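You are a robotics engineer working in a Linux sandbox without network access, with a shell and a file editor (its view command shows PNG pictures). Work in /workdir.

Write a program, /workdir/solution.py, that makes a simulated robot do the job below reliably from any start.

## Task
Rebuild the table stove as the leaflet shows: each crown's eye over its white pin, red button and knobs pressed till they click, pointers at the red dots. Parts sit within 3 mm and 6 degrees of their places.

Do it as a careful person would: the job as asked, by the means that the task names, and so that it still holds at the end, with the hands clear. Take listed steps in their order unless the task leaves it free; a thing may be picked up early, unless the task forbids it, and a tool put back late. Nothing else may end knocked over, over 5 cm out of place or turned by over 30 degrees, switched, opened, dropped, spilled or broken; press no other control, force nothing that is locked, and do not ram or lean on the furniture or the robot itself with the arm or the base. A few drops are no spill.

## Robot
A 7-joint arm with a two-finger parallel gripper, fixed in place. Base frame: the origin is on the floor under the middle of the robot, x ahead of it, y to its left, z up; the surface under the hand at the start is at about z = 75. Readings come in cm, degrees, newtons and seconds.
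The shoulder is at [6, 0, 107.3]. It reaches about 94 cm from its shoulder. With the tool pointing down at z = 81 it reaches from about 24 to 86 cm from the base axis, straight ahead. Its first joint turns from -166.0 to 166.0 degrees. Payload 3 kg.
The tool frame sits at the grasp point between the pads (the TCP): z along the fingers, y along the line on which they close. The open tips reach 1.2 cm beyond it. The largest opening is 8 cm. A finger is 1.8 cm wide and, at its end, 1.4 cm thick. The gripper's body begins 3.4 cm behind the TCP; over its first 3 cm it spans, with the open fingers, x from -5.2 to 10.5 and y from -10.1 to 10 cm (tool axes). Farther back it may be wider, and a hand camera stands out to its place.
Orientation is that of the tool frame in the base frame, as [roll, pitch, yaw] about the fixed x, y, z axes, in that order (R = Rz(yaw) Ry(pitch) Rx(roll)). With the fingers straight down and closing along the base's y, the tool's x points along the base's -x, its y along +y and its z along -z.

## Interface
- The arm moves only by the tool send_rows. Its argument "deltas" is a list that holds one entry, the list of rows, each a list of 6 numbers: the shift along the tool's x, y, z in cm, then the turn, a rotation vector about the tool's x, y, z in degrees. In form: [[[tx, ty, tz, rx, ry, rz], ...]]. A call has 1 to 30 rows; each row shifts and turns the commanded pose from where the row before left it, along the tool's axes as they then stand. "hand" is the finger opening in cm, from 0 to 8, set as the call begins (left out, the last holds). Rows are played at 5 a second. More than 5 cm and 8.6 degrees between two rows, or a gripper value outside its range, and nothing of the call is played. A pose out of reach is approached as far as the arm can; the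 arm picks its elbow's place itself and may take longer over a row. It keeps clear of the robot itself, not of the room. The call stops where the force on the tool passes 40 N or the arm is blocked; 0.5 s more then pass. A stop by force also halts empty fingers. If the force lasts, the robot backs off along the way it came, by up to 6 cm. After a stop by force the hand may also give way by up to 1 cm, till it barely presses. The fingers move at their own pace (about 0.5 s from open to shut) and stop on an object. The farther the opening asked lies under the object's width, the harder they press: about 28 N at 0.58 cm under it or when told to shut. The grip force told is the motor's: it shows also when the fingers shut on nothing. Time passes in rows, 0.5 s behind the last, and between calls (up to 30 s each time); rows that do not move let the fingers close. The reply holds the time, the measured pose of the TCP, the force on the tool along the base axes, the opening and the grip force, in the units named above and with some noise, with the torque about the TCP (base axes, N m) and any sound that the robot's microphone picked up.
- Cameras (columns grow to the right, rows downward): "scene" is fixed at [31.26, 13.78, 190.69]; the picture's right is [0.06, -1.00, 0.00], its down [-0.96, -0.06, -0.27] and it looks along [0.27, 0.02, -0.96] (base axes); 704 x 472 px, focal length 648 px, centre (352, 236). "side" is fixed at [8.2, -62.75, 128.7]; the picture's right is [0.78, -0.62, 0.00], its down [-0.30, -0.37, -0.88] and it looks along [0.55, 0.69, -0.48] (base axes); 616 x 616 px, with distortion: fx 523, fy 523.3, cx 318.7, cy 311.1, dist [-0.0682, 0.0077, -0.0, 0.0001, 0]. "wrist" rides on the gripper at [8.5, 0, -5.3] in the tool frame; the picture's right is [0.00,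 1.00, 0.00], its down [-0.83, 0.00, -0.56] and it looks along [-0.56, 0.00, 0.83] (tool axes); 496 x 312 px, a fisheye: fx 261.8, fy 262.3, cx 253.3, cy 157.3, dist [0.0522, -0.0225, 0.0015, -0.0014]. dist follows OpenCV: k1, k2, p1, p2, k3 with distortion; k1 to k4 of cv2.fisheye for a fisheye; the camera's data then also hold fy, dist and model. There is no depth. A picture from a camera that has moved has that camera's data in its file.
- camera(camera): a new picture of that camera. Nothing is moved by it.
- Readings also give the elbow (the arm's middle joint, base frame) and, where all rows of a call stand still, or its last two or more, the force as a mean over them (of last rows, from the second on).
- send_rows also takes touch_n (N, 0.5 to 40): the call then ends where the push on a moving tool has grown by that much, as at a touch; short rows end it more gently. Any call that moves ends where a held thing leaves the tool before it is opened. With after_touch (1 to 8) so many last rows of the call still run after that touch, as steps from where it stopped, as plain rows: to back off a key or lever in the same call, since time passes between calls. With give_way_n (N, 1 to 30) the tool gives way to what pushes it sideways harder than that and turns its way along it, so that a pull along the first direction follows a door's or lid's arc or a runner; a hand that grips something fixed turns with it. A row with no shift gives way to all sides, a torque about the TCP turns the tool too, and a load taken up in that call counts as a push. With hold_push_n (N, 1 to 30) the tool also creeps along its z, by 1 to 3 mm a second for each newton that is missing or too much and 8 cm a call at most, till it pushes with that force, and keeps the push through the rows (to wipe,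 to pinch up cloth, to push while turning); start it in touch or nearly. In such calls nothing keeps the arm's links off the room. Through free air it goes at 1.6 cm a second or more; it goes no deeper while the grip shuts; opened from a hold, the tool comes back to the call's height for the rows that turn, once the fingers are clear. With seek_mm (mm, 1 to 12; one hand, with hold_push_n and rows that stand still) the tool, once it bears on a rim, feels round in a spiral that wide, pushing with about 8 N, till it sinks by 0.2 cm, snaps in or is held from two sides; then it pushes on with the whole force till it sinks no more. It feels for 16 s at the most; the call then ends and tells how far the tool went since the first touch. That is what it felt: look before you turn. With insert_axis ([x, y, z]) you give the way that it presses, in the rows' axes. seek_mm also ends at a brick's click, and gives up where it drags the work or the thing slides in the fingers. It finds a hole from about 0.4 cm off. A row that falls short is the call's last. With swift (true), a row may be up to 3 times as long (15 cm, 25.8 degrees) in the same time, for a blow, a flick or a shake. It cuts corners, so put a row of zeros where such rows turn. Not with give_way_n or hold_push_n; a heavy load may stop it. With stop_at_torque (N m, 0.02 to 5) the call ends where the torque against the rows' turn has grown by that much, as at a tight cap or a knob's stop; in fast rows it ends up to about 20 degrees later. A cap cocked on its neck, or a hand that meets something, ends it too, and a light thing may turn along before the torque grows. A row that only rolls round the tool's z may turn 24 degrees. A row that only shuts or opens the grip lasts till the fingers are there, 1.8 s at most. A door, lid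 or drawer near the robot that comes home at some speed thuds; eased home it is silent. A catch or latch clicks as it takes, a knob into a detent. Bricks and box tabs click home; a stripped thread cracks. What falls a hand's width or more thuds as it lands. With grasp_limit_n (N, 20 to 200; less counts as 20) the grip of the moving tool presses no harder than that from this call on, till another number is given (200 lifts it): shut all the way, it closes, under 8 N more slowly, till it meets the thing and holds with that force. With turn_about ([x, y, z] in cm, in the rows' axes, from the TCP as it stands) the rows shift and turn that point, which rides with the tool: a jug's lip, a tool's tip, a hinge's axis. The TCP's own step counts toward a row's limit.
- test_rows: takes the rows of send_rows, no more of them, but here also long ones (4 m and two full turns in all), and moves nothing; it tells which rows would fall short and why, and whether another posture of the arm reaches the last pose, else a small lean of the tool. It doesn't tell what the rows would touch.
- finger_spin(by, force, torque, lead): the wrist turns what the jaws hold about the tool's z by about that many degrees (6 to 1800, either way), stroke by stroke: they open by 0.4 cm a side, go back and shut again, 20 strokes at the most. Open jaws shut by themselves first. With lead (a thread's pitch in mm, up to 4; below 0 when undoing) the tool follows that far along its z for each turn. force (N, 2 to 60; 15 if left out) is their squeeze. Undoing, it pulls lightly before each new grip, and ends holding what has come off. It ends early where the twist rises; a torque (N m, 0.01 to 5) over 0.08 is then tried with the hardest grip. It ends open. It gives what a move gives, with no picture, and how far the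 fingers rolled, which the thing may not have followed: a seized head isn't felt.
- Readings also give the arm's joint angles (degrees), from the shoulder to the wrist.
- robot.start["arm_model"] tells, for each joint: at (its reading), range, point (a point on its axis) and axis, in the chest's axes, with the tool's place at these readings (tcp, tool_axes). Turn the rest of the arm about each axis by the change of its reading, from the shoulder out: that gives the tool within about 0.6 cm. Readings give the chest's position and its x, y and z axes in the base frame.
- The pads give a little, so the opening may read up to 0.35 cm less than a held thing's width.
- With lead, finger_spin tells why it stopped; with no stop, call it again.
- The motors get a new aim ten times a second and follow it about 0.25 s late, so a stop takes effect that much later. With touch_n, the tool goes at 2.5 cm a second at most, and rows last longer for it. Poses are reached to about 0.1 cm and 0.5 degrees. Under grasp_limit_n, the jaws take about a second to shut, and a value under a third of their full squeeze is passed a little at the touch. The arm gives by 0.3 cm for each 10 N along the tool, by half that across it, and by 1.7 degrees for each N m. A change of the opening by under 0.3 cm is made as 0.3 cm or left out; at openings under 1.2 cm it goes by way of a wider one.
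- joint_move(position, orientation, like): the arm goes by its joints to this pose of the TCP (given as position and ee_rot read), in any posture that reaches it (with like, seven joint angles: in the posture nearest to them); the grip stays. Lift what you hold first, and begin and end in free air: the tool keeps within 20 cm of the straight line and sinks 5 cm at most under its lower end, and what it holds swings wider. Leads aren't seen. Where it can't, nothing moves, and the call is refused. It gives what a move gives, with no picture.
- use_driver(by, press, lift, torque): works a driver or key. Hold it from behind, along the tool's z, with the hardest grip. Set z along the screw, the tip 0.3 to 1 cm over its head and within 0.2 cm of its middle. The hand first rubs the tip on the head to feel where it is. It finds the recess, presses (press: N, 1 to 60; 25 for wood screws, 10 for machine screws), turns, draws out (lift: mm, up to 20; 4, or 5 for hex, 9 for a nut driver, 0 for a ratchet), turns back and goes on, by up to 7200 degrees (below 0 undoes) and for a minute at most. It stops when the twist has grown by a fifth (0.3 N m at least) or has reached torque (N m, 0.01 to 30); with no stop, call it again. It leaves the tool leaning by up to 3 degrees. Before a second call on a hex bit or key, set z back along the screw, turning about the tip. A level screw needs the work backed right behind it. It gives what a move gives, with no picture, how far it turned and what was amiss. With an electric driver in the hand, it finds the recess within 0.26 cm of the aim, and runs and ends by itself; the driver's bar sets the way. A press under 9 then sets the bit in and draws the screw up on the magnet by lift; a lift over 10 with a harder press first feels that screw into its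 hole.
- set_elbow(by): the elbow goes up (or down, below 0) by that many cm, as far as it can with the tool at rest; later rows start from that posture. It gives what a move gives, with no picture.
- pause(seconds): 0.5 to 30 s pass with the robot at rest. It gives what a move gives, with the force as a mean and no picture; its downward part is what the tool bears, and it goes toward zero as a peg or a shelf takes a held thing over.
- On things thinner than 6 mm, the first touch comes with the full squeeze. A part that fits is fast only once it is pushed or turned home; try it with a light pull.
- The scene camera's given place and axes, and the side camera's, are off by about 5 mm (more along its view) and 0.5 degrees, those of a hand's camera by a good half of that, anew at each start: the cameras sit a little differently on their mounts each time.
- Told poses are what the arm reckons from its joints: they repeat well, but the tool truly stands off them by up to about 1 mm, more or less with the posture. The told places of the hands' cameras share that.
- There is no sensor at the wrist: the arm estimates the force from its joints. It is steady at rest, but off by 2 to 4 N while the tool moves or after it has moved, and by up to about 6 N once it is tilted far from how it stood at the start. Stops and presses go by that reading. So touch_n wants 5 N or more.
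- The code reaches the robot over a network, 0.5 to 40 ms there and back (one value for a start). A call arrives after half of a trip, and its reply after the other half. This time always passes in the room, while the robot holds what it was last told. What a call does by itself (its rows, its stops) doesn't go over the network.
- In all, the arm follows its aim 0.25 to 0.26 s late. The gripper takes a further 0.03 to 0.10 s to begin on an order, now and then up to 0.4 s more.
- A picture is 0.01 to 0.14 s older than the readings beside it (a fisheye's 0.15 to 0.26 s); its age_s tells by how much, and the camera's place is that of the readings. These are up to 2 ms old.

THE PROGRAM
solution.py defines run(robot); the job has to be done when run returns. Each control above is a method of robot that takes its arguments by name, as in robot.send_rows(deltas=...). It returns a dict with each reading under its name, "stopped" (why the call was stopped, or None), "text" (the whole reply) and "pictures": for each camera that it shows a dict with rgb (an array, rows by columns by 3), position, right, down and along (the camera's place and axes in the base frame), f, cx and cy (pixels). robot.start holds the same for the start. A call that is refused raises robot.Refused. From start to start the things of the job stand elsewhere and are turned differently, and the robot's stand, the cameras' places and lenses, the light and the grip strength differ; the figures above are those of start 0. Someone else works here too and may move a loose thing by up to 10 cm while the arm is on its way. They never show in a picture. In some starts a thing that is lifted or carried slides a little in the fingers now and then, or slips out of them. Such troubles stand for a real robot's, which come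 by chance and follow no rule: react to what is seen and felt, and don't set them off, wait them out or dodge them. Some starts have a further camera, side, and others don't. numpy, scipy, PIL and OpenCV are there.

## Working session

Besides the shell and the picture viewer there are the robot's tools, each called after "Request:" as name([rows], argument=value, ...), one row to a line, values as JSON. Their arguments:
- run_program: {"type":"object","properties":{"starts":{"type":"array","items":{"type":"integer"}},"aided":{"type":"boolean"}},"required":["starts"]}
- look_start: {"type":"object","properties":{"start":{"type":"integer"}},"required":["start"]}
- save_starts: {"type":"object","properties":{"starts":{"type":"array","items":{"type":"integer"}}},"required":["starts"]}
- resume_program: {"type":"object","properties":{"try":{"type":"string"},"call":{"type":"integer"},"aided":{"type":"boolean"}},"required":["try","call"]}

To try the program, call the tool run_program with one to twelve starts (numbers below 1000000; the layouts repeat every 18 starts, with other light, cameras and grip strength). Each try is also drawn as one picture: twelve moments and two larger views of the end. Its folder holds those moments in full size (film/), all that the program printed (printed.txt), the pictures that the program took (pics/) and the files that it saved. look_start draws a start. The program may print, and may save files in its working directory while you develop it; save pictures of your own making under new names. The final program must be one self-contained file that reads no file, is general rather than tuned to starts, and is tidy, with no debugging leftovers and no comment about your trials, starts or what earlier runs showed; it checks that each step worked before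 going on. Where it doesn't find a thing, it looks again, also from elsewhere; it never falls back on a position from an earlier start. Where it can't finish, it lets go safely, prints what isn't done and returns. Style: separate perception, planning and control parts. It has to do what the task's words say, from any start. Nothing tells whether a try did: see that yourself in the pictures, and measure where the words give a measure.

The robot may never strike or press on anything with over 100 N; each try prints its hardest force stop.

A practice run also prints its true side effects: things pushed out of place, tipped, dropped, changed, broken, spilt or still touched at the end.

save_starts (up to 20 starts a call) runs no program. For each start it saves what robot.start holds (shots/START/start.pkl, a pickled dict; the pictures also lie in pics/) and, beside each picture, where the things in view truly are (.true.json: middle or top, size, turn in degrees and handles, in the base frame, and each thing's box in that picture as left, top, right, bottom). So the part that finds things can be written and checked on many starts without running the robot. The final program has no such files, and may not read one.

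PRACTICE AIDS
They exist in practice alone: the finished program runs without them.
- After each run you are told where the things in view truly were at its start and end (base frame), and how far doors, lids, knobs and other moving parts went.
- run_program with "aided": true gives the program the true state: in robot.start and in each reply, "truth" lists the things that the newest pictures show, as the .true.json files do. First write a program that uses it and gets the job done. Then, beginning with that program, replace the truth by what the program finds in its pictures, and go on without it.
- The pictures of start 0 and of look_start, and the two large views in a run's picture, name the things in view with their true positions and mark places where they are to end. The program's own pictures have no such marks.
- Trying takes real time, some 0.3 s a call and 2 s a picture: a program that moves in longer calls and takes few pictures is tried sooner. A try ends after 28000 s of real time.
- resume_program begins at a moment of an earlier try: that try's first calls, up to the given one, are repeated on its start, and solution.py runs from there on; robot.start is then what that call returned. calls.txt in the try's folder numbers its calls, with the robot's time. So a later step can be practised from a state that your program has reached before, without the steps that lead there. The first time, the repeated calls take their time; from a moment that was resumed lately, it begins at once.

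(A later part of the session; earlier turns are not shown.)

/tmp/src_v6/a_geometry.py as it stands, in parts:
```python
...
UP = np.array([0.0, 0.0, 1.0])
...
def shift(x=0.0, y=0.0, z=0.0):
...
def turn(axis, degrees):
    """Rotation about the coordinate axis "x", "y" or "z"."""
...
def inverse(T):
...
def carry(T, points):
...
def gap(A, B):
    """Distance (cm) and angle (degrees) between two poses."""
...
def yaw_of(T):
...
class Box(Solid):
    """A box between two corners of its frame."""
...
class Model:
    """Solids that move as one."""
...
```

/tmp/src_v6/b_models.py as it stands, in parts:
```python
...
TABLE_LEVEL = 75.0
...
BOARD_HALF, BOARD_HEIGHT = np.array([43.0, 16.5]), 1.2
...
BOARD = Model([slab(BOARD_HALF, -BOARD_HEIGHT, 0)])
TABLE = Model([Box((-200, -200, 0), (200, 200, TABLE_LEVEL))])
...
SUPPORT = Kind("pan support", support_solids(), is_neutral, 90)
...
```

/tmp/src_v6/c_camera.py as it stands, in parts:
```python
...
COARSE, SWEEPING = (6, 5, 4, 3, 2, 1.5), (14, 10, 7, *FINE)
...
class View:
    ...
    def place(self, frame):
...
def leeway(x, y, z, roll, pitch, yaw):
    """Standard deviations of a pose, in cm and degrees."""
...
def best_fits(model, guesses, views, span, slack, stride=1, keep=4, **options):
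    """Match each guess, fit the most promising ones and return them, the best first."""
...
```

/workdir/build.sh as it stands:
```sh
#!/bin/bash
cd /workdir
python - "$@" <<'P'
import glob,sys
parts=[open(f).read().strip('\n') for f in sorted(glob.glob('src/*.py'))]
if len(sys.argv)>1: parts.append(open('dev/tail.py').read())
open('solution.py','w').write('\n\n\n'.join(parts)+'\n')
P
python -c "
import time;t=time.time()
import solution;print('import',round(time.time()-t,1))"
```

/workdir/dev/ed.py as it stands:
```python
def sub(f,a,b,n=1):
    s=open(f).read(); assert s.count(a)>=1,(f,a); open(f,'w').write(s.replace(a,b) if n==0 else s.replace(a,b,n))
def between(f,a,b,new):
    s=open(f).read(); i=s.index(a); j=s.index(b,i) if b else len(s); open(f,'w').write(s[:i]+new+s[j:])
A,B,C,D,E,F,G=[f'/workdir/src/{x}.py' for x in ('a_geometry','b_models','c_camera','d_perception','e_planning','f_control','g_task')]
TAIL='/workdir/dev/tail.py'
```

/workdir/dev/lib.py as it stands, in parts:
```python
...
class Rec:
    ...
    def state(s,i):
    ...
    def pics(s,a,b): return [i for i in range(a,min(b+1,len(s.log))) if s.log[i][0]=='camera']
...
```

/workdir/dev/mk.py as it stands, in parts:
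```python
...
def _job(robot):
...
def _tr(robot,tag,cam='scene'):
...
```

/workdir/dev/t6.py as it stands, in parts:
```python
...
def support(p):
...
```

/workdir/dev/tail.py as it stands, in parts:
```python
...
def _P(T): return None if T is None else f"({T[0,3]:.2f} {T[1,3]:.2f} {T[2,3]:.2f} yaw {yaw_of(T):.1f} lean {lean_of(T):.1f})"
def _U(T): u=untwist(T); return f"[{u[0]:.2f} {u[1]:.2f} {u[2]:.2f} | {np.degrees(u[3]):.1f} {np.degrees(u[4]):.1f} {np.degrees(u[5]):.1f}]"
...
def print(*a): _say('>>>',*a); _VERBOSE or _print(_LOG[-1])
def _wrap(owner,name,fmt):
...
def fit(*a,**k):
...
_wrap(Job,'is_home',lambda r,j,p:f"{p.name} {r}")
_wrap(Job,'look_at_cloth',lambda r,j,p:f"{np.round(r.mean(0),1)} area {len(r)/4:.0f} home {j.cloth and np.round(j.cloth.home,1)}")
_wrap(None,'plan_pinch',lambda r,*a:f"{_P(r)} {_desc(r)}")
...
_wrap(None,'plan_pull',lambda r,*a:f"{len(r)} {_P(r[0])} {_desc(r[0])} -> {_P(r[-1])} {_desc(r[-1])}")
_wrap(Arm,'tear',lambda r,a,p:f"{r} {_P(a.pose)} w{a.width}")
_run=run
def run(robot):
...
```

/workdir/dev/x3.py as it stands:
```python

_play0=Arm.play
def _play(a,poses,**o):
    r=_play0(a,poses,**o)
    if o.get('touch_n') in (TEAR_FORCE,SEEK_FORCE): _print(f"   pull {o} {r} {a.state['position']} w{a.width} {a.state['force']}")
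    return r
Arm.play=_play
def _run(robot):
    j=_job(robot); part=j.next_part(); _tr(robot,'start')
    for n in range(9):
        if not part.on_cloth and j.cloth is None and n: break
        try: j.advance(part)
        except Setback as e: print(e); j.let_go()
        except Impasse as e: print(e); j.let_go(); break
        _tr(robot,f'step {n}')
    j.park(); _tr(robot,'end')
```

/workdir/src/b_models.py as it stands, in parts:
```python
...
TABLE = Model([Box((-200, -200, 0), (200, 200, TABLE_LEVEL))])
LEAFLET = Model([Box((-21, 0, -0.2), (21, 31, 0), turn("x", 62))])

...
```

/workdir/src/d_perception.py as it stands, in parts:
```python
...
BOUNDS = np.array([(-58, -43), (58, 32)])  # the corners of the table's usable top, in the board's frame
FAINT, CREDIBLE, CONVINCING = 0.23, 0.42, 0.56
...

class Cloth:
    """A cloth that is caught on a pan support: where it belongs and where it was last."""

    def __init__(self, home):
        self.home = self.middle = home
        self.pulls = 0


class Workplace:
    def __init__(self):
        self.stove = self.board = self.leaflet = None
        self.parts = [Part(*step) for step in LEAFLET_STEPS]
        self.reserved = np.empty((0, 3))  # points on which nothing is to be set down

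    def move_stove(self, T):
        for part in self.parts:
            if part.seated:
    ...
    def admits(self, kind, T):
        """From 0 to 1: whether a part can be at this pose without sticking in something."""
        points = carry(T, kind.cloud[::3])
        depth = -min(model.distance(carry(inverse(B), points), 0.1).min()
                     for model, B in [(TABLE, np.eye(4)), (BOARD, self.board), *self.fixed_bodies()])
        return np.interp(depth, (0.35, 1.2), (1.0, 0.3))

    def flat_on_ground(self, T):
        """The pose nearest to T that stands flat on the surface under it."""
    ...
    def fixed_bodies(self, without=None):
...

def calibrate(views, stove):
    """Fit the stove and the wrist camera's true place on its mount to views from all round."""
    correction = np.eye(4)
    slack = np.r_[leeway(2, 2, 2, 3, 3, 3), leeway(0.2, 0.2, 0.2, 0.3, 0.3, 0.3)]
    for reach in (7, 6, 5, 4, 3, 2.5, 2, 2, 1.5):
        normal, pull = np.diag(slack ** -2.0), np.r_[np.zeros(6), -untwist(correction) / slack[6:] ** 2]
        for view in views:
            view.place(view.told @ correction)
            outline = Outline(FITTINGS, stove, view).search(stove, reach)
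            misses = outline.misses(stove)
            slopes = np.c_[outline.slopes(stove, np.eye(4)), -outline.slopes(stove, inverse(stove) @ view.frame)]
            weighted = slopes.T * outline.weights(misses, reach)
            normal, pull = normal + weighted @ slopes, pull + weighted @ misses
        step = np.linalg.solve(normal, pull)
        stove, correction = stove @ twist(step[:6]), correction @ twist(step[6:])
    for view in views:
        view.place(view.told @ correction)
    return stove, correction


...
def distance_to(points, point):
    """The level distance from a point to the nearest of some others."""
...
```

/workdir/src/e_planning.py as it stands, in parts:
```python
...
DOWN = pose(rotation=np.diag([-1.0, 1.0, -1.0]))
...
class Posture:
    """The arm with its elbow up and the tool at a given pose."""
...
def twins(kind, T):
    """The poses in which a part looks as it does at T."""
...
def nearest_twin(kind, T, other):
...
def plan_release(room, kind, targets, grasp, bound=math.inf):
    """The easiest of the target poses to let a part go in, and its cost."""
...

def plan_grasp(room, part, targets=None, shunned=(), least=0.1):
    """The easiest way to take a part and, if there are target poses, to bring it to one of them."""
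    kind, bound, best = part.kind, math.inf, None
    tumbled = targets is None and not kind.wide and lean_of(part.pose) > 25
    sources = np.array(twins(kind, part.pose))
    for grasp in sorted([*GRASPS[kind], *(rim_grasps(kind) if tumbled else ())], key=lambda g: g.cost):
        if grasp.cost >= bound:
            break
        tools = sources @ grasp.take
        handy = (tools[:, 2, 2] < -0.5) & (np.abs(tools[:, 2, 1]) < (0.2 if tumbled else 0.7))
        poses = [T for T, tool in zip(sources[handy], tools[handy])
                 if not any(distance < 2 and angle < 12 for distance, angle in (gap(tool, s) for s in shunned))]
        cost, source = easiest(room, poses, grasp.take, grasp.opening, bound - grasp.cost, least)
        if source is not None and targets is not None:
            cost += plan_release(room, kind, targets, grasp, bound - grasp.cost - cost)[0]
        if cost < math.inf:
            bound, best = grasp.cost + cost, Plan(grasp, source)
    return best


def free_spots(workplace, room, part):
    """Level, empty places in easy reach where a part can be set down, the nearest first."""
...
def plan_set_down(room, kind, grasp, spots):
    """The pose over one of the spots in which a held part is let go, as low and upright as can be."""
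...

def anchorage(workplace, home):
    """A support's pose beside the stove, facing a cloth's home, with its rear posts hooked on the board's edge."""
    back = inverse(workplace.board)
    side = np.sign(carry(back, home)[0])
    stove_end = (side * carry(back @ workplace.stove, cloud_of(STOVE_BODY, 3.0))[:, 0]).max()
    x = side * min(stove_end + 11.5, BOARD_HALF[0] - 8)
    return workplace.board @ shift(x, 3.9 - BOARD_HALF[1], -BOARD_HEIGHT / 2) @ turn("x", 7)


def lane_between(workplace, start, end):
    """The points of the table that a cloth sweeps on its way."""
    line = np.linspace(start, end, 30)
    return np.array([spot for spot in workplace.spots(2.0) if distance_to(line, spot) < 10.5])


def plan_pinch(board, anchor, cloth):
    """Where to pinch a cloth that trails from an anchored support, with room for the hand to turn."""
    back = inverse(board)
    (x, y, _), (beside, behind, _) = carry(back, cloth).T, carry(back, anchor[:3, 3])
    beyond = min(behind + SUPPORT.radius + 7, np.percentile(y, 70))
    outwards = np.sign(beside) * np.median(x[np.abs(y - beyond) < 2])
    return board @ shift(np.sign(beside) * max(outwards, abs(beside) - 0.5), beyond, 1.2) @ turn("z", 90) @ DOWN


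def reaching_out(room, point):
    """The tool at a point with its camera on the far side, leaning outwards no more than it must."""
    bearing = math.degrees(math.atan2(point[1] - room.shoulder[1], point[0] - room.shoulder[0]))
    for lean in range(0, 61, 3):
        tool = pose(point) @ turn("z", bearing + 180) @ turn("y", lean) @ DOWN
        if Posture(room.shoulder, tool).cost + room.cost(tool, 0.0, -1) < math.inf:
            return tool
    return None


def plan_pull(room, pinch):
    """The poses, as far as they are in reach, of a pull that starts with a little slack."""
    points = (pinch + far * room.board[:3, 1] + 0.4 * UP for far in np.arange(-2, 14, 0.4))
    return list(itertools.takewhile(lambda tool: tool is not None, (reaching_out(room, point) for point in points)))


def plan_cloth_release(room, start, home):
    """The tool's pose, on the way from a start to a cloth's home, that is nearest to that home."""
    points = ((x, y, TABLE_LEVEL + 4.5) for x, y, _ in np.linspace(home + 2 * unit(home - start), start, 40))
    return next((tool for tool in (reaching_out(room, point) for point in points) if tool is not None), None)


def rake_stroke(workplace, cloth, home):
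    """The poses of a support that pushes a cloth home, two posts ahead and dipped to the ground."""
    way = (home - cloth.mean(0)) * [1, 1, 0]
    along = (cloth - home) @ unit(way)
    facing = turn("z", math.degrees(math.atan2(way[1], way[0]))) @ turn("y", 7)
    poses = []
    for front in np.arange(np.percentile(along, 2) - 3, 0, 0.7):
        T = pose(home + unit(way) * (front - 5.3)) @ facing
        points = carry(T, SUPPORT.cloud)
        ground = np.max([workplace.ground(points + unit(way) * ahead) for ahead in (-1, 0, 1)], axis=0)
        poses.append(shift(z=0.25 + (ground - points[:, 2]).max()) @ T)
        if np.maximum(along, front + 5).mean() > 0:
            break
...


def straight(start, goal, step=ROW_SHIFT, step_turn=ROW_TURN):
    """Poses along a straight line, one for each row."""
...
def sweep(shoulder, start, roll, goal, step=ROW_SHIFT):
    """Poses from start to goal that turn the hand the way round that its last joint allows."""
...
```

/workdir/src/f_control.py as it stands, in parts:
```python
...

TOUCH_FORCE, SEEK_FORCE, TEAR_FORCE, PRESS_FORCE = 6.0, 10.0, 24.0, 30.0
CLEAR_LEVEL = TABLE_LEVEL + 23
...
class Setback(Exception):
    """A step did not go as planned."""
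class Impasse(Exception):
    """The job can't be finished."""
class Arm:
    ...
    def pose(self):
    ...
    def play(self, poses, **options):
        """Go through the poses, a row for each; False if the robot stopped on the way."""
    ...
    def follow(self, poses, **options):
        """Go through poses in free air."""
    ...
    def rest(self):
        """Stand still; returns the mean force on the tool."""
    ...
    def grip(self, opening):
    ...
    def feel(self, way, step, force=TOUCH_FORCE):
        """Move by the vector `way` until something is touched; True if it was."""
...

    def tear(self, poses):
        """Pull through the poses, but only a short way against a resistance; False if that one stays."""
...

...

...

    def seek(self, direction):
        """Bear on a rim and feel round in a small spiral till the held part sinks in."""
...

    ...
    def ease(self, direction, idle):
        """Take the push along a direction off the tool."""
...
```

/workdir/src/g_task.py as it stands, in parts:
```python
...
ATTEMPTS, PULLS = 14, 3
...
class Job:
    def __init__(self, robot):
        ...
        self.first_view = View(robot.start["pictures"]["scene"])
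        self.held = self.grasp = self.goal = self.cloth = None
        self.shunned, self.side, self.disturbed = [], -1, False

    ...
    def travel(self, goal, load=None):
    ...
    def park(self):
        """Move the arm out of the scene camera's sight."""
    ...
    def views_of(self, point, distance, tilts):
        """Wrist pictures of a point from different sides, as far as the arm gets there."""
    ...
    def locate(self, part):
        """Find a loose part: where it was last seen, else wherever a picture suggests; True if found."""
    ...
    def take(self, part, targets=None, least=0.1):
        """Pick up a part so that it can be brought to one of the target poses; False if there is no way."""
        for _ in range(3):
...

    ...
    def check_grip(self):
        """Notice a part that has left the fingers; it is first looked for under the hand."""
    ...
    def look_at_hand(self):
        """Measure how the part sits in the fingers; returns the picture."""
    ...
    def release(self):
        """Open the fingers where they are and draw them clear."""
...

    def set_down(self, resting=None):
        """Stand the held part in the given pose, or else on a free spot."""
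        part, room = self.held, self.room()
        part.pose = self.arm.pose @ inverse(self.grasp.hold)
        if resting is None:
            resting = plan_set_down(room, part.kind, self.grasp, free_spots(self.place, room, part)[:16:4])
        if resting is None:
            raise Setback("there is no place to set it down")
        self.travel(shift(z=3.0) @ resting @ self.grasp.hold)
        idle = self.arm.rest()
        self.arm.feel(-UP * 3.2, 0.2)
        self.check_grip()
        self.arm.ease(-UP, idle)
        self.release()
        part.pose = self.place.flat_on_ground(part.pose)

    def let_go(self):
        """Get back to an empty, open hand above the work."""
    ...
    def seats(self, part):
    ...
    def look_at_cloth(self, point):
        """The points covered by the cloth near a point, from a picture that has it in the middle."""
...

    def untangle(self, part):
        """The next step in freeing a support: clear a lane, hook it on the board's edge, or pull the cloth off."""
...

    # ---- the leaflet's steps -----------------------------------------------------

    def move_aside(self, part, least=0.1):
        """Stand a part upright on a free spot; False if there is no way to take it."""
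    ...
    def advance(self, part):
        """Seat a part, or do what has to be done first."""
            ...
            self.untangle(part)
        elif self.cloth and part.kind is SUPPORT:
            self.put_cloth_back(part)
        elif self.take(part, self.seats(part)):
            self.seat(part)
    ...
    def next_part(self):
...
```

```bash
cd /workdir && export OMP_NUM_THREADS=1 OPENBLAS_NUM_THREADS=1 && grep -v "  fit in\|  identify\|  refit\|turn in\|is_home" runs/042_start2/log.txt | cut -c1-220 | head -70; python - <<'P'
exec(open('/workdir/dev/lib.py').read())
r=Rec('042_start2'); print(r.pics(0,400))
r=Rec('041_start15'); print(r.pics(0,310))
P
```

```text
#7 t602 examine right pan support at [ 84.  -24.7  77. ] -> True (83.71 -24.12 75.71 yaw 14.4 lean 7.1)
#13 t609 look_at_cloth [ 96.8 -24.9  76.7] area 237 home None
#22 t619 examine right knob at [65.4 -7.6 76.6] -> True (65.45 -7.50 76.17 yaw -120.3 lean 0.0)
#22 t619 plan_grasp right knob cost 2.2 [0.25 -0.00 2.72 | 18.8 -0.0 179.0] head 60 lean 12 reach 50.7 bend 26 roll -91
#33 t635 plan_set_down (41.27 -28.48 75.00 yaw -75.0 lean 0.0) head 105 lean 12 reach 41.3 bend 30 roll -157
#38 t645    ! stopped in row 16: the force on the tool changed by as much  None [41.3, -28.7, 77.73] [-2.4, -0.9, 1.9] 3.35 
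#51 t660 examine red button at [ 63.8 -12.5  77.1] -> True (63.86 -12.43 76.18 yaw 168.6 lean 0.0)
#51 t660 plan_grasp red button cost 0.0 [0.00 0.00 1.70 | 0.0 0.0 0.0] head -41 lean 0 reach 51.1 bend 28 roll 29
#62 t676 plan_set_down (50.28 -28.53 75.00 yaw 0.0 lean 0.0) head 0 lean 0 reach 45.0 bend 20 roll -33
#66 t685    ! stopped in row 16: the force on the tool changed by as much  None [50.3, -28.46, 76.75] [-2.0, -1.2, 3.9] 1.7 
#68 t688 plan_grasp right pan support cost 0.0 [4.66 4.66 4.02 | -2.4 5.7 45.0] head 149 lean 5 reach 66.1 bend 49 roll -170
#80 t706 find_in_hand score 0.78 change [-0.10 -0.01 0.05 | 0.2 0.3 0.2] width 0.68
#85 t718    ! stopped in row 16: the force on the tool changed by as much  None [62.14, -8.75, 80.25] [-0.7, 1.0, 0.8] 0.68 
#87 t720 advance ==== right pan support False
#96 t730 examine right pan support at [ 57.9 -13.5  78.2] -> True (58.13 -13.68 75.67 yaw 2.6 lean 6.8)
#102 t738 look_at_cloth [ 58.9 -26.   76.7] area 274 home [ 96.8 -24.9  76.7]
#102 t738 plan_pinch (62.26 -24.85 77.36 yaw 69.2 lean 180.0) head 0 lean 0 reach 53.5 bend 31 roll -24
#107 t750    ! stopped in row 22: the force on the tool changed by as much  None [62.43, -24.85, 77.64] [-1.8, 0.2, 3.8] 6.0 
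#108 t753 plan_pull 40 (60.36 -24.80 78.20 yaw 0.0 lean 180.0) head 155 lean 0 reach 51.6 bend 29 roll -180 -> (75.96 -24.72 78.20 yaw 0.0 lean 180.0) head 161 lean 0 reach 65.9 bend 49 roll -180
#112 t767 tear True (76.00 -24.65 78.22 yaw -19.2 lean 179.8) w0.35
#112 t767 plan_cloth_release (90.62 -24.85 79.50 yaw 163.6 lean 141.0) head 164 lean 39 reach 70.5 bend 14 roll -180
#125 t784 examine right pan support at [ 57.9 -13.7  77.7] -> False (58.13 -13.68 75.67 yaw 2.6 lean 6.8)
#125 t784 advance ==== right pan support False
#132 t796 examine right pan support at [ 86.1 -13.8  77.7] -> False (86.32 -13.77 75.67 yaw 2.6 lean 6.8)
#134 t806 take_stock right pan support (87.31 -32.62 74.99 yaw 39.4 lean 0.3); left knob (65.36 39.66 76.20 yaw -58.8 lean 0.3); right knob (41.14 -28.52 75.00 yaw -73.4 lean 0.0); red button (49.00 -37.58 75.00 yaw 0.0 
#134 t806 candidates right pan support [[87.3, -32.6, 77.0]]
#140 t825 examine right pan support at [ 87.3 -32.6  77. ] -> True (87.33 -32.53 75.05 yaw 39.4 lean 0.3)
#146 t832 look_at_cloth [ 94.1 -25.1  76.7] area 141 home [ 96.8 -24.9  76.7]
#146 t832 plan_grasp right pan support cost 1.4 [4.70 4.70 4.12 | -21.2 -8.8 -133.6] head -6 lean 18 reach 67.8 bend 34 roll -25
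#158 t848 find_in_hand score 0.77 change [0.11 0.02 0.05 | 0.1 -0.3 0.2] width 0.68
#164 t864    ! stopped in row 16: the force on the tool changed by as much  None [62.14, -8.57, 80.26] [-2.4, -0.4, 2.0] 0.68 
#166 t866 advance ==== right pan support False
#176 t884 examine right pan support at [ 57.8 -13.4  78.2] -> True (57.21 -13.07 76.07 yaw 84.7 lean 7.4)
#179 t888 look_at_cloth [ 54.2 -16.2  76.7] area 204 home [ 96.8 -24.9  76.7]
#179 t888 plan_pinch (56.63 -18.04 77.37 yaw -30.7 lean 180.0) head -0 lean 0 reach 45.9 bend 22 roll -20
#184 t900    ! stopped in row 20: the force on the tool changed by as much  None [56.74, -18.09, 78.02] [-2.1, -0.2, 1.7] 6.0 
#185 t902 plan_pull 40 (54.71 -18.08 78.54 yaw 0.0 lean 180.0) head 160 lean 0 reach 43.9 bend 22 roll -180 -> (70.31 -18.10 78.54 yaw 0.0 lean 180.0) head 164 lean 0 reach 58.6 bend 38 roll -180
#188 t913    ! stopped in row 24: the force on the tool changed by as much  None [63.51, -18.08, 78.45] [-4.5, -0.7, 0.2] 0.75 
#191 t918 tear False (66.53 -18.04 78.58 yaw -68.9 lean 179.8) w0.72
#191 t918 >>> the cloth does not come off
#202 t930 examine right pan support at [ 57.  -12.9  78.1] -> False (57.21 -13.07 76.07 yaw 84.7 lean 7.4)
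#204 t938 find_stove 0.68 (68.60 16.36 81.47 yaw -87.5 lean 0.1)
#208 t952 draw_in 21 [21.2, -30.9, 2.8, 141.8, 1.7, 69.1, 59.8]
#211 t956 take_stock right pan support (64.04 -23.82 76.31 yaw 58.5 lean 7.7); left knob (66.24 39.88 76.20 yaw -54.0 lean 0.6); right knob (41.14 -28.53 75.00 yaw -73.3 lean 0.1); red button (49.00 -37.58 75.00 yaw 0.0 
#211 t956 candidates right pan support [[63.9, -24.0, 78.3]]
#217 t975 examine right pan support at [ 63.9 -24.   78.3] -> True (64.20 -24.01 75.73 yaw 58.4 lean 7.0)
#220 t980 look_at_cloth [ 66.9 -21.9  76.7] area 172 home [ 96.8 -24.9  76.7]
#220 t980 plan_grasp right pan support cost 0.0 [4.66 4.66 4.02 | -2.4 5.7 45.0] head -76 lean 12 reach 60.0 bend 46 roll 35
#232 t997 find_in_hand score 0.77 change [-0.04 0.01 0.01 | 0.0 0.3 0.2] width 0.68
#237 t1012    ! stopped in row 16: the force on the tool changed by as much  None [55.79, -9.07, 79.36] [-0.7, 1.1, -0.4] 0.68 
#239 t1016 advance ==== right pan support False
#248 t1025 examine right pan support at [ 61.2 -13.5  78.2] -> True (60.64 -14.06 75.86 yaw -2.0 lean 6.4)
#254 t1032 look_at_cloth [ 57.4 -20.3  76.7] area 187 home [ 96.8 -24.9  76.7]
#254 t1032 plan_pinch (59.64 -19.95 77.37 yaw 30.8 lean 180.0) head 3 lean 0 reach 49.3 bend 26 roll -23
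#259 t1043    ! stopped in row 22: the force on the tool changed by as much  None [59.74, -19.96, 77.75] [-1.2, -0.1, 2.3] 6.0 
#260 t1046 plan_pull 40 (57.73 -20.05 78.23 yaw 0.0 lean 180.0) head 159 lean 0 reach 47.4 bend 25 roll -180 -> (73.32 -19.35 78.23 yaw 0.0 lean 180.0) head 164 lean 0 reach 61.8 bend 42 roll -180
#264 t1060 tear True (73.33 -19.38 78.14 yaw -122.6 lean 179.5) w0.72
#264 t1060 plan_cloth_release (90.28 -23.39 79.50 yaw 164.5 lean 147.0) head 165 lean 33 reach 70.5 bend 22 roll -180
#277 t1077 examine right pan support at [ 60.4 -14.   77.9] -> False (60.64 -14.06 75.86 yaw -2.0 lean 6.4)
#277 t1077 advance ==== right pan support False
#284 t1089 examine right pan support at [ 90.9 -17.4  77.9] -> False (91.15 -17.45 75.86 yaw -2.0 lean 6.4)
#286 t1098 take_stock right pan support (88.26 -30.11 75.19 yaw 70.6 lean 5.6); left knob (66.23 39.90 76.20 yaw -58.9 lean 0.2); right knob (41.14 -28.54 75.00 yaw -72.2 lean 0.1); red button (48.99 -37.55 75.00 yaw 0.0
#286 t1098 candidates right pan support [[88.2, -30.3, 77.2]]
#292 t1118 examine right pan support at [ 88.2 -30.3  77.2] -> True (88.14 -29.82 75.66 yaw 70.7 lean 6.0)
#298 t1125 look_at_cloth [ 93.4 -25.3  76.7] area 187 home [ 96.8 -24.9  76.7]
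#298 t1125 plan_grasp right pan support cost 1.0 [4.74 4.74 4.16 | -11.8 28.4 43.9] head 115 lean 25 reach 69.0 bend 39 roll -111
#309 t1142 find_in_hand score 0.70 change [-0.03 -0.02 -0.19 | 1.7 10.7 -2.2] width 0.65
#314 t1154    ! stopped in row 15: the force on the tool passed its limit at None [55.52, -9.13, 79.64] [-1.6, -0.7, 2.5] 0.68 
#316 t1157 advance ==== right pan support False
#325 t1167 examine right pan support at [ 61.1 -13.6  78.2] -> True (61.05 -13.54 75.77 yaw 3.1 lean 6.9)
[1, 4, 7, 10, 13, 17, 22, 28, 46, 51, 57, 74, 80, 88, 93, 96, 99, 102, 122, 125, 126, 129, 132, 134, 137, 140, 143, 146, 151, 158, 167, 173, 176, 179, 194, 199, 202, 204, 207, 211, 214, 217, 220, 225, 232, 240, 245, 248, 251, 254, 274, 277, 278, 281, 284, 286, 289, 292, 295, 298, 303, 309, 317, 322, 325, 328, 331, 340, 345, 348, 351, 354, 369, 372]
[1, 4, 7, 10, 13, 17, 22, 28, 45, 50, 56, 74, 81, 89, 95, 98, 101, 104, 126, 129, 130, 133, 136, 138, 141, 144, 147, 150, 155, 162, 170, 175, 178, 181, 184, 206, 211, 212, 215, 218, 220, 223, 226, 229, 232, 235, 238, 243, 250, 258, 263, 266, 269, 272, 296, 301, 302, 305, 308, 310]
```

View /workdir/runs/042_start2/film.png

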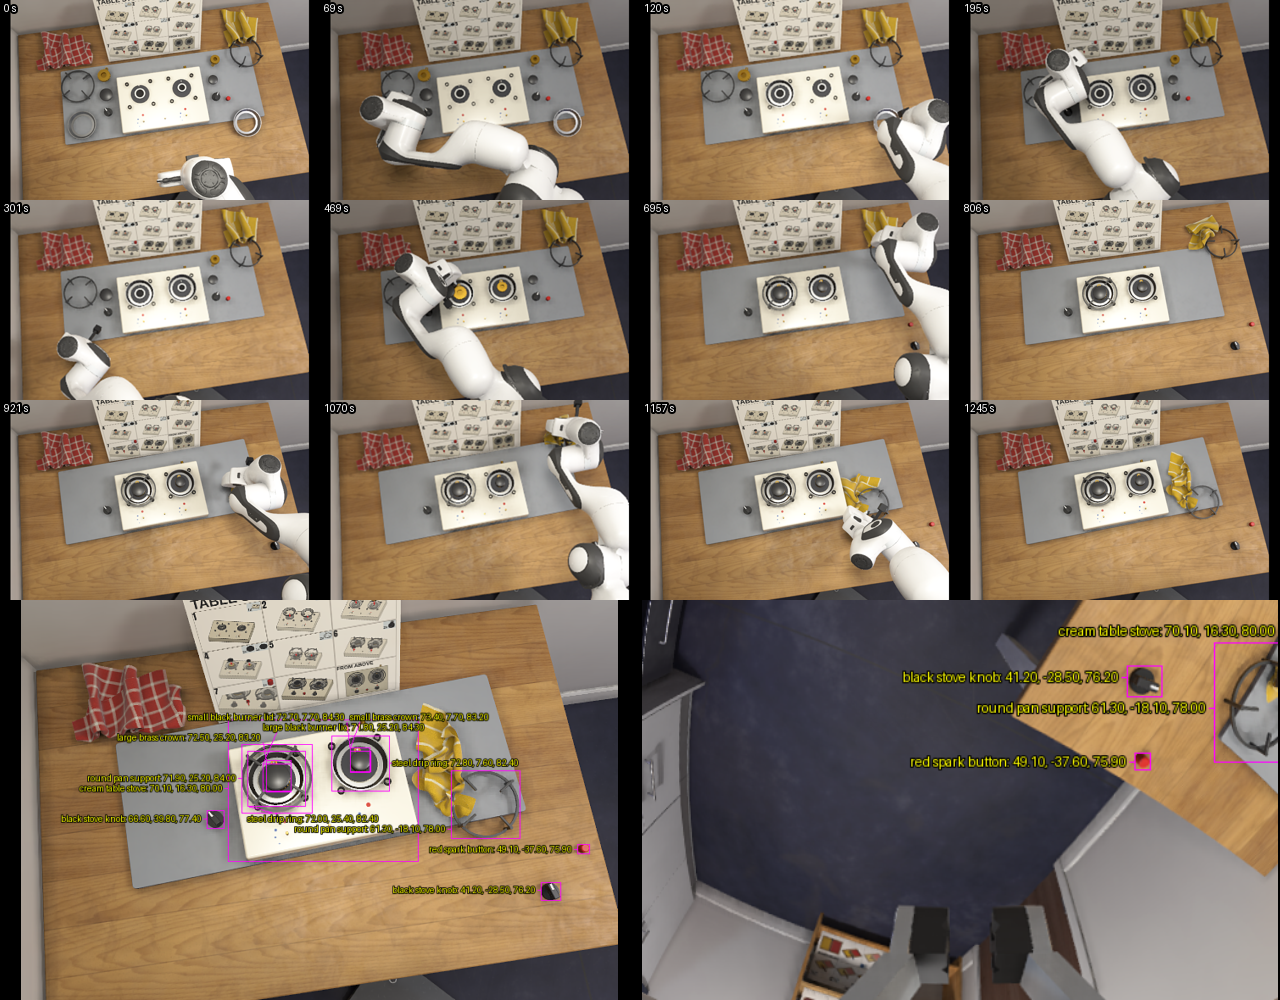

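```bash
cd /workdir && grep -v "  fit in\|  identify\|  refit\|turn in\|is_home" runs/041_start15/log.txt | cut -c1-220 | awk -F'[# ]' '$2>=272'; sed -n 150,253p src/c_camera.py
```

```text
#272 t860 look_at_cloth [ 64.9 -20.6  76.7] area 439 home [ 92.2 -19.9  76.7]
#272 t860 plan_pinch (70.63 -21.44 77.39 yaw 32.5 lean 180.0) head 2 lean 0 reach 60.0 bend 39 roll -21
#277 t872    ! stopped in row 22: the force on the tool changed by as much  None [70.69, -21.48, 77.68] [-0.5, 0.4, 1.1] 6.0 
#278 t878 plan_pull 40 (68.60 -21.53 78.15 yaw 0.0 lean 180.0) head 161 lean 0 reach 58.0 bend 37 roll -180 -> (84.19 -20.91 78.15 yaw 165.0 lean 174.0) head 165 lean 6 reach 70.7 bend 54 roll -180
#281 t886    ! stopped in row 11: the force on the tool changed by as much  None [71.79, -21.49, 78.19] [-5.8, -1.2, 1.4] 0.32 
#284 t894    ! stopped in row 15: the force on the tool changed by as much  None [81.21, -21.05, 78.18] [-3.5, -1.3, 0.7] 0.3 
#286 t897 tear True (84.23 -20.76 78.20 yaw 162.0 lean 173.6) w0.3
#286 t897 plan_cloth_release (92.15 -19.89 79.50 yaw 167.0 lean 141.0) head 167 lean 39 reach 70.7 bend 15 roll -180
#298 t913 draw_in -11 [-11.9, -31.8, -0.6, 142.5, -0.4, 69.1, -159.3]
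#301 t916 examine right pan support at [55.6 -9.1 77.8] -> False (55.84 -9.06 75.75 yaw 3.9 lean 7.2)
#301 t916 advance ==== right pan support False
#308 t929 examine right pan support at [77.1 -7.4 77.8] -> False (77.37 -7.40 75.75 yaw 3.9 lean 7.2)
#310 t940 take_stock right pan support (57.95 -16.20 76.18 yaw 3.0 lean 5.4); left knob (61.49 44.45 76.20 yaw -57.7 lean 0.3); right knob (39.49 -23.86 75.00 yaw 43.6 lean 0.1); red button (39.01 23.89 75.00 yaw -0.0 le
#310 t940 candidates right pan support [[57.8, -16.2, 78.2], [88.4, 54.2, 77.1]]
#316 t960 examine right pan support at [ 57.8 -16.2  78.2] -> True (58.05 -16.16 75.75 yaw 3.2 lean 6.8)
#319 t964 look_at_cloth [ 89.2 -21.9  76.7] area 210 home [ 92.2 -19.9  76.7]
#325 t972 examine right pan support at [ 57.8 -16.2  77.8] -> True (58.08 -16.16 75.74 yaw 3.1 lean 6.9)
#325 t972 rake_stroke (73.19 -32.34 75.89 yaw 33.2 lean 7.0) -> (83.15 -25.83 77.09 yaw 33.2 lean 7.0)
#325 t972 plan_grasp right pan support cost 0.0 [4.66 4.66 4.02 | -2.4 5.7 45.0] head -42 lean 5 reach 51.5 bend 31 roll 13
#337 t990 find_in_hand score 0.80 change [0.02 0.00 -0.00 | -0.0 0.4 0.2] width 0.69
#342 t1009 plan_set_down (61.50 -14.96 76.20 yaw 0.0 lean 0.0) head 45 lean 6 reach 54.0 bend 39 roll -47
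#355 t1030 look_at_cloth [ 89.8 -21.5  76.7] area 220 home [ 92.2 -19.9  76.7]
#361 t1037 examine right pan support at [ 61.5 -14.9  78.2] -> True (61.21 -14.70 76.32 yaw -3.0 lean 0.2)
#361 t1037 rake_stroke (74.36 -32.00 75.89 yaw 34.1 lean 7.0) -> (82.47 -26.50 77.09 yaw 34.1 lean 7.0)
#361 t1037 plan_grasp right pan support cost 0.0 [4.63 4.63 3.95 | 0.0 0.0 45.0] head 42 lean 0 reach 52.6 bend 33 roll -51
#373 t1053 find_in_hand score 0.82 change [-0.02 0.03 0.05 | -0.0 0.5 -0.3] width 0.69
#377 t1068 plan_set_down (61.45 -14.68 76.20 yaw 0.0 lean 0.0) head 45 lean 1 reach 52.6 bend 33 roll -54
#382 t1080    ! stopped in row 16: the force on the tool changed by as much  None [66.15, -10.07, 80.22] [1.4, 1.4, 1.2] 0.69 
#389 t1088 look_at_cloth [ 89.8 -21.6  76.7] area 220 home [ 92.2 -19.9  76.7]
#395 t1095 examine right pan support at [ 61.5 -14.7  78.2] -> True (61.69 -14.88 76.31 yaw 1.7 lean 0.2)
#395 t1095 rake_stroke (74.65 -32.46 75.89 yaw 35.6 lean 7.0) -> (82.62 -26.76 77.09 yaw 35.6 lean 7.0)
#395 t1095 plan_grasp right pan support cost 0.0 [4.63 4.63 3.95 | 0.0 0.0 45.0] head 47 lean 0 reach 52.6 bend 33 roll -56
#407 t1112 find_in_hand score 0.83 change [0.03 0.04 -0.01 | -0.0 4.1 0.2] width 0.69
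#411 t1127 plan_set_down (61.45 -14.70 76.20 yaw 0.0 lean 0.0) head 45 lean 4 reach 53.3 bend 36 roll -49
#416 t1138    ! stopped in row 16: the force on the tool changed by as much  None [65.96, -10.11, 80.28] [0.0, -0.5, -0.4] 0.69 
#423 t1147 look_at_cloth [ 90.2 -21.5  76.7] area 222 home [ 92.2 -19.9  76.7]
#429 t1154 examine right pan support at [ 61.3 -14.8  78.2] -> True (61.37 -14.74 76.31 yaw 0.0 lean 0.2)
#429 t1154 rake_stroke (75.78 -33.00 75.89 yaw 38.6 lean 7.0) -> (82.90 -27.33 77.09 yaw 38.6 lean 7.0)
#429 t1154 plan_grasp right pan support cost 0.0 [4.63 4.63 3.95 | 0.0 0.0 45.0] head 45 lean 0 reach 52.4 bend 32 roll -54
#441 t1170 find_in_hand score 0.82 change [0.01 0.02 -0.02 | -0.0 0.5 -0.1] width 0.69
#445 t1184 plan_set_down (61.44 -14.69 76.20 yaw 0.0 lean 0.0) head 45 lean 0 reach 52.6 bend 33 roll -54
#450 t1196    ! stopped in row 16: the force on the tool changed by as much  None [66.02, -10.14, 80.28] [-1.0, -0.8, 1.5] 0.69 
#452 t1199 advance ==== right pan support False
#456 t1204 cpu 103
        merit = contrast ** 2 / (1 + contrast ** 2) * size ** 2 / (size ** 2 + 4 * skew ** 2 + 1e-6)
        merit *= np.where(slope[:, :, 0] * self.tone[:, None] > 0.3 * size, 0.15, 1.0)
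        before, at, after = size[:, :-2], size[:, 1:-1], size[:, 2:]
        merit = merit[:, 1:-1] * ((at >= before) & (at > after))
        where = offsets[2:-2] + 0.25 * (before - after) / np.minimum(before - 2 * at + after, -1e-6)
        best = np.argmax(merit * contrast[:, 1:-1] ** 0.3 * np.exp(-(offsets[2:-2] / reach) ** 2), axis=1)
        rows = np.arange(len(best))
        self.merit = merit[rows, best]
        self.target = pixels + np.where(self.merit > 0, where[rows, best], 0)[:, None] * self.normal
        return self

    def misses(self, T):
        return ((self.target - self.pixels(T)) * self.normal).sum(1)

    def slopes(self, T, about):
        """Change of each sample's place across its edge with a twist in the model's frame `about`."""
        pixels = self.pixels(T)
        by_shift = np.column_stack([
            ((self.view.project(carry(T, self.points + 0.01 * axis)) - pixels) * self.normal).sum(1)
            for axis in about[:3, :3].T]) / 0.01
        return np.c_[by_shift, np.cross(carry(inverse(about), self.points), by_shift)]

    def weights(self, misses, reach):
        return self.trust * self.merit / (1 + (misses / max(0.6 * reach, 0.8)) ** 2) ** 2 / EDGE_NOISE ** 2

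    def agreement(self, T):
        return (self.trust * self.merit * np.exp(-(self.misses(T) / 1.0) ** 2)).sum()


class Fit(NamedTuple):
    pose: np.ndarray
    score: float


def by_score(fits):
    return sorted(fits, key=lambda f: -f.score)


def leeway(x, y, z, roll, pitch, yaw):
    """Standard deviations of a pose, in cm and degrees."""
    return np.r_[x, y, z, np.radians([roll, pitch, yaw])]


def rate(model, T, views, least=0.35):
    """Share of the model's visible edges that the pictures confirm."""
    outlines = [Outline(model, T, view).search(T, 1.5) for view in views]
    seen = max(sum(o.trust.sum() for o in outlines), least * min(o.whole for o in outlines))
    return sum(o.agreement(T) for o in outlines) / seen


def share_in_sight(model, T, views):
    """The largest share of a model's edges that one of the views could show."""
    return max(o.trust.sum() / o.whole for o in (Outline(model, T, view) for view in views))


def fit(model, guess, views, slack, about=np.eye(4), reaches=FINE, least=0.35):
    """Move the model, within `slack` of the guess, till its edges lie on those of the pictures."""
    guess, about = rigid(guess), rigid(about)
    T, back = guess, inverse(about)
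    for reach in reaches:
        outlines = [Outline(model, T, view).search(T, reach) for view in views]
        slopes = np.vstack([o.slopes(T, about) for o in outlines])
        for _ in range(2):
            misses = [o.misses(T) for o in outlines]
            weighted = slopes.T * np.concatenate([o.weights(m, reach) for o, m in zip(outlines, misses)])
            strain = untwist(back @ inverse(guess) @ T @ about) / slack ** 2
            pull = weighted @ np.concatenate(misses) - strain
            T = T @ about @ twist(np.linalg.solve(weighted @ slopes + np.diag(slack ** -2.0), pull)) @ back
    return Fit(T, rate(model, T, views, least))


def match(model, T, view, span, stride=1, peaks=1):
    """Slide the model's outline up to `span` cm over the picture; list the best places."""
    outline = Outline(model, T, view, 2.5 * stride)
    if len(outline.points) == 0:
        return [Fit(T, 0.0)]
    reach = math.ceil(span / view.pixel_size(T[:3, 3]) / stride)
    windows = sliding_window_view(np.pad(view.field(stride), reach + 1), (2 * reach + 1,) * 2)
    columns, rows = np.round(outline.pixels(T) / stride).astype(int).T + 1
    weights = outline.trust * (outline.normal @ [1, -1j]) ** 2 / max(outline.trust.sum(), 0.6 * outline.whole)
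    scores = np.tensordot(weights.astype(np.complex64), windows[rows, columns], 1).real.copy()
    rows, columns = np.nonzero(scores >= cv2.dilate(scores, np.ones((9, 9))))
    best = np.argsort(-scores[rows, columns])[:peaks]
    places = view.at_level(view.project(T[:3, 3]) + (np.c_[columns, rows][best] - reach) * stride, T[2, 3])
    return [Fit(pose(place, T[:3, :3]), float(score)) for place, score in zip(places, scores[rows, columns][best])]


def triangulate(matches, views):
    """The point nearest to each view's line of sight to its match."""
    normal, pull = np.zeros((3, 3)), np.zeros(3)
    for (T, score), view in zip(matches, views):
        ray = unit(T[:3, 3] - view.eye)
        across = (np.eye(3) - np.outer(ray, ray) + 0.05 * np.outer(UP, UP)) * max(score, 0.01) ** 2
        normal, pull = normal + across, pull + across @ T[:3, 3]
    return np.linalg.solve(normal, pull)


def best_fits(model, guesses, views, span, slack, stride=1, keep=4, **options):
    """Match each guess, fit the most promising ones and return them, the best first."""
    matched = []
    for guess in guesses:
        matches = [match(model, guess, view, span, stride)[0] for view in views]
        matched.append(Fit(pose(triangulate(matches, views), guess[:3, :3]), sum(m.score for m in matches)))
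    return by_score(fit(model, T, views, slack, **options) for T, _ in by_score(matched)[:keep])
```

```bash
cd /workdir && cat > /tmp/e2.py <<'P'
exec(open('/workdir/dev/ed.py').read())
sub(B,'''LEAFLET = Model(''','''TABLE_MIDDLE = Model([Box((-58, -37, -20), (58, 37, -BOARD_HEIGHT))])  # in the board's frame
TABLE_EDGE = Model([Box((-12, 0, -0.02), (12, 0.02, 0))])
LEAFLET = Model(''')
sub(D,"for model, B in [(TABLE, np.eye(4)), (BOARD, self.board), *self.fixed_bodies()])","for model, B in [(TABLE_MIDDLE, self.board), (BOARD, self.board), *self.fixed_bodies()])")
between(D,'class Cloth:','class Workplace:','''class Snag:
    """A cloth caught on a pan support: where the two were found and where the support can be anchored."""

    def __init__(self, home, origin, anchor):
        self.home, self.origin, self.anchor = home, origin, anchor
        self.cloth, self.pulls = home, 0


''')
sub(D,'''def calibrate(views, stove):''','''def find_table_edge(views, guess):
    """The table's edge near a guess, as a frame on the edge with its y axis towards the table's middle."""
    guesses = [guess @ turn("z", yaw) for yaw in range(-10, 11, 2)]
    found = best_fits(TABLE_EDGE, guesses, views, 7, leeway(0.01, 3, 0.01, 0.002, 0.002, 5), 2, reaches=COARSE)[0]
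    x, _, z = carry(inverse(found.pose), guess[:3, 3])
    return fit(TABLE_EDGE, found.pose @ shift(x, 0, z), views, leeway(0.01, 1, 0.01, 0.002, 0.002, 3))


def calibrate(views, stove):''')
sub(E,'''def plan_grasp(room, part, targets=None, shunned=(), least=0.1):
    """The easiest way to take a part and, if there are target poses, to bring it to one of them."""''','''def plan_grasp(room, part, targets=None, shunned=(), least=0.1):
    """The easiest way to take a part and, if `targets` lists poses for its pose, to bring it to one of them."""''')
sub(E,"cost += plan_release(room, kind, targets, grasp, bound - grasp.cost - cost)[0]","cost += plan_release(room, kind, targets(source), grasp, bound - grasp.cost - cost)[0]")
between(E,'def anchorage(','def lane_between(','''def place_at_edge(room, home):
    """About where on the table's front edge a cloth can be pulled with ease, near to its home."""
    beside = carry(inverse(room.board), home)[0]

    def cost(x):
        pinch = room.board @ shift(x, BOUNDS[0, 1] + 16) @ turn("z", 90) @ DOWN
        return min(Posture(room.shoulder, pinch).cost, 2) + abs(x - beside) / 15

    return room.board @ shift(min(np.sign(beside) * np.arange(32, 49), key=cost), BOUNDS[0, 1], -BOARD_HEIGHT)


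def hooked_on(edge):
    """The pose of a support that rests on an edge with two posts hanging down in front of it."""
    return edge @ shift(0, 3.8, -0.92) @ turn("x", 11)


def swing_to_trail(anchor, support, cloth):
    """The turn about the vertical, in degrees, after which a support's cloth lies beyond the anchor."""
    x, y, _ = (cloth.mean(0) - support) @ anchor[:3, :3]
    return math.degrees(math.atan2(x, y))


''')
between(E,'def plan_pinch(','def reaching_out(','''def plan_pinch(anchor, cloth):
    """Where to pinch a cloth that trails from an anchored support."""
    level = shift(*anchor[:2, 3], TABLE_LEVEL) @ turn("z", yaw_of(anchor))
    x, y, _ = carry(inverse(level), cloth).T
    beyond = min(SUPPORT.radius + 7, np.percentile(y, 70))
    return level @ shift(np.median(x[np.abs(y - beyond) < 2]), beyond, 2.0) @ turn("z", 90) @ DOWN


''')
between(E,'def plan_pull(','def plan_cloth_release(','''def plan_pull(room, support, pinch):
    """The poses, as far as they are in reach, of a pull straight away from the edge that starts with some slack."""
    away, level = room.board[:3, 1], room.board[2, 3] + 1.7
    aside = (support - pinch) @ room.board[:3, 0] * room.board[:3, 0]
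    points = ((*(pinch + far * away + aside * min(1, (far + 2) / 4))[:2], level) for far in np.arange(-2, 16, 0.25))
    return list(itertools.takewhile(lambda tool: tool is not None, (reaching_out(room, point) for point in points)))


''')
sub(E,"np.maximum(along, front + 5).mean() > 0","np.maximum(along, front + 3.5).mean() > 0")
between(F,'    def tear(self, poses):','    def seek(','')
sub(F,"6.0, 10.0, 24.0, 30.0","6.0, 10.0, 28.0, 30.0")
sub(G,'self.goal = self.cloth = None','self.goal = self.snag = None')
sub(G,'''        """Pick up a part so that it can be brought to one of the target poses; False if there is no way."""''','''        """Pick up a part so that it can be brought to one of its targets; False if there is no way."""''')
sub(G,"self.take(part, self.seats(part))","self.take(part, lambda _: self.seats(part))")
sub(G,'''        if resting is None:
            resting = plan_set_down(room, part.kind, self.grasp, free_spots(self.place, room, part)[:16:4])
        if resting is None:
            raise Setback("there is no place to set it down")
        self.travel(shift(z=3.0) @ resting @ self.grasp.hold)
        idle = self.arm.rest()
        self.arm.feel(-UP * 3.2, 0.2)
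        self.check_grip()
        self.arm.ease(-UP, idle)
        self.release()
        part.pose = self.place.flat_on_ground(part.pose)
''','''        resting = plan_set_down(room, part.kind, self.grasp, free_spots(self.place, room, part)[:16:4])
        if resting is None:
            raise Setback("there is no place to set it down")
        self.lower_to(resting)
        part.pose = self.place.flat_on_ground(part.pose)
''')
sub(G,'''    def set_down(self, resting=None):
        """Stand the held part in the given pose, or else on a free spot."""''','''    def lower_to(self, resting):
        """Carry the held part over a pose, lower it till it touches and let it go."""
        self.travel(shift(z=3.0) @ resting @ self.grasp.hold)
        idle = self.arm.rest()
        self.arm.feel(-UP * 3.2, 0.2)
        self.check_grip()
        self.arm.ease(-UP, idle)
        self.release()

    def set_down(self):
        """Stand the held part on a free spot."""''')
between(G,'    def untangle(self, part):','    # ---- the leaflet','''    def find_anchor(self, home):
        """Measure the table's front edge; returns the pose of a support that is hooked on it."""
        guess = place_at_edge(self.room(), home)
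        views = self.views_of(guess[:3, 3], 25, (0, 0))
        if not views or (edge := find_table_edge(views, guess)).score < CONVINCING:
            raise Setback("the table's edge is not to be seen")
        return hooked_on(edge.pose)

    def clear_lane(self, part):
        self.place.reserved = lane = lane_between(self.place, self.snag.anchor[:3, 3], self.snag.home)
        for other in self.place.parts:
            if (other is not part and not other.seated and other.pose is not None
                    and distance_to(lane, other.middle) < other.kind.radius + 1 and self.locate(other)):
                self.move_aside(other)

    def drag(self, part, goal, swing):
        """Move a support with its cloth to a pose, turning it by about `swing` degrees."""
        def targets(source):
            return [nearest_twin(SUPPORT, goal, turn("z", swing) @ source)]

        if not self.take(part, targets):
            raise Setback("no grasp is in reach")
        self.look_at_hand()
        self.lower_to(*targets(part.pose))

    def untangle(self, part):
        """The next step in freeing a support: hook it on the table's edge, or pull the cloth off it there."""
        cloth = self.look_at_cloth(part.middle)
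        snag = self.snag = self.snag or Snag(cloth.mean(0), part.pose, self.find_anchor(cloth.mean(0)))
        swing = swing_to_trail(snag.anchor, part.middle, cloth)
        if snag.pulls == PULLS:
            self.drag(part, snag.origin, swing)
            raise Impasse(f"a cloth is caught fast on the {part.name}")
        self.clear_lane(part)
        hooked = nearest_twin(SUPPORT, snag.anchor, part.pose)
        aside, inwards, _ = carry(inverse(snag.anchor), part.pose[:3, 3])
        if abs(aside) < 4 and abs(inwards) < 1.5 and gap(part.pose, hooked)[1] < 15 and abs(swing) < 55:
            self.pinch_cloth(plan_pinch(snag.anchor, cloth))
            self.pull_cloth(part)
        else:
            self.drag(part, snag.anchor, swing)

    def pinch_cloth(self, tool):
        self.arm.grip(6.0)
        self.travel(shift(z=5) @ tool)
        idle = self.arm.rest()
        self.arm.feel(-UP * 7.5, 0.3, TOUCH_FORCE + 1)
        self.arm.ease(-UP, idle)
        self.arm.grip(0.0)
        if self.arm.empty:
            raise Setback("the fingers did not close on the cloth")

    def drop_cloth(self):
        self.snag.cloth = self.arm.pose[:3, 3]
        self.arm.grip(5.0)
        self.arm.follow(straight(self.arm.pose, shift(z=8) @ self.arm.pose, 2.0))

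    def pull_cloth(self, part):
        """Wind the pinched cloth round the fingers and pull it slowly off the anchored support."""
        arm = self.arm
        pull = plan_pull(self.room(part), part.middle, arm.pose[:3, 3])
        if not pull:
            raise Setback("there is no room to pull the cloth")
        self.snag.pulls += 1
        if not arm.play([*sweep(arm.shoulder, arm.pose, arm.roll, pull[0]), *pull], touch_n=TEAR_FORCE):
            arm.play(straight(arm.pose, pose(-1.5 * self.place.board[:3, 1]) @ arm.pose, 0.5))
        self.drop_cloth()

    def put_cloth_back(self, part):
        """Bring the freed cloth home: in the fingers as far as the arm reaches, then with the support as a rake."""
        home, before = self.snag.home, math.inf
        while True:
            self.place.reserved = cloth = self.look_at_cloth(self.snag.cloth)
            middle = self.snag.cloth = cloth.mean(0)
            left = np.linalg.norm(middle - home)
            if left < 3 or left > before - 0.5:
                break
            before, room = left, self.room()
            pinch, goal = reaching_out(room, middle + 1.5 * UP), plan_cloth_release(room, middle, home)
            if pinch is not None and goal is not None and gap(pinch, goal)[0] > 6:
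                self.pinch_cloth(pinch)
                self.travel(goal, np.zeros((1, 3)))
                self.drop_cloth()
            elif self.locate(part):
                self.rake(part, rake_stroke(self.place, cloth, home))
        self.snag = None

    def rake(self, part, stroke):
        """Take the support along as much of a stroke as the arm reaches, and set it down."""
        for last in range(len(stroke), len(stroke) // 2, -2):
            ends = twins(SUPPORT, stroke[last - 1])
            if self.take(part, lambda _: ends):
                break
        else:
            return
        self.look_at_hand()
        _, goal = plan_release(self.room(), SUPPORT, ends, self.grasp)
        if goal is not None:
            tools = [T @ inverse(ends[0]) @ goal @ self.grasp.hold for T in stroke[:last]]
            self.travel(tools[0])
            self.arm.play(tools, touch_n=2 * TOUCH_FORCE)
            self.arm.follow(straight(self.arm.pose, shift(z=1.5) @ tools[0], 1.2))
            self.check_grip()
        self.set_down()

''')
sub(G,'elif self.cloth and part.kind is SUPPORT:','elif self.snag and part.kind is SUPPORT:')
sub(TAIL,"home {j.cloth and np.round(j.cloth.home,1)}","home {j.snag and np.round(j.snag.home,1)}")
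sub(TAIL,"_wrap(Arm,'tear',lambda r,a,p:f\"{r} {_P(a.pose)} w{a.width}\")\n","_wrap(None,'find_table_edge',lambda r,v,g:f\"{r.score:.2f} {_P(r.pose)} {_U(inverse(g)@r.pose)}\")\n_wrap(None,'swing_to_trail',lambda r,*a:f'{r:.0f}')\n")
open('/workdir/dev/x3.py','w').write('''
_play0=Arm.play
def _play(a,poses,**o):
    if o.get('touch_n')!=TEAR_FORCE or not _STEP: return _play0(a,poses,**o)
    out=[]; r=True
    for k in range(0,len(poses),4):
        r=_play0(a,poses[k:k+4],**o); out.append(f"{a.state['position'][0]:.1f}:{-a.state['force'][0]:.0f}")
        if not r: break
    _print('   pull',r,a.width,' '.join(out))
    return r
_STEP=False
Arm.play=_play
def _run(robot):
    j=_job(robot); part=j.next_part(); _tr(robot,'start')
    for n in range(9):
        if not part.on_cloth and j.snag is None and n: break
        try: j.advance(part)
        except Setback as e: print(e); j.let_go()
        except Impasse as e: print(e); j.let_go(); break
        _tr(robot,f'step {n}')
    j.park(); _tr(robot,'end')
''')
P
python /tmp/e2.py && python dev/mk.py dev/x3.py 029_start15@269 029_start2@386 029_start7@253
```

```text
(no output)
```

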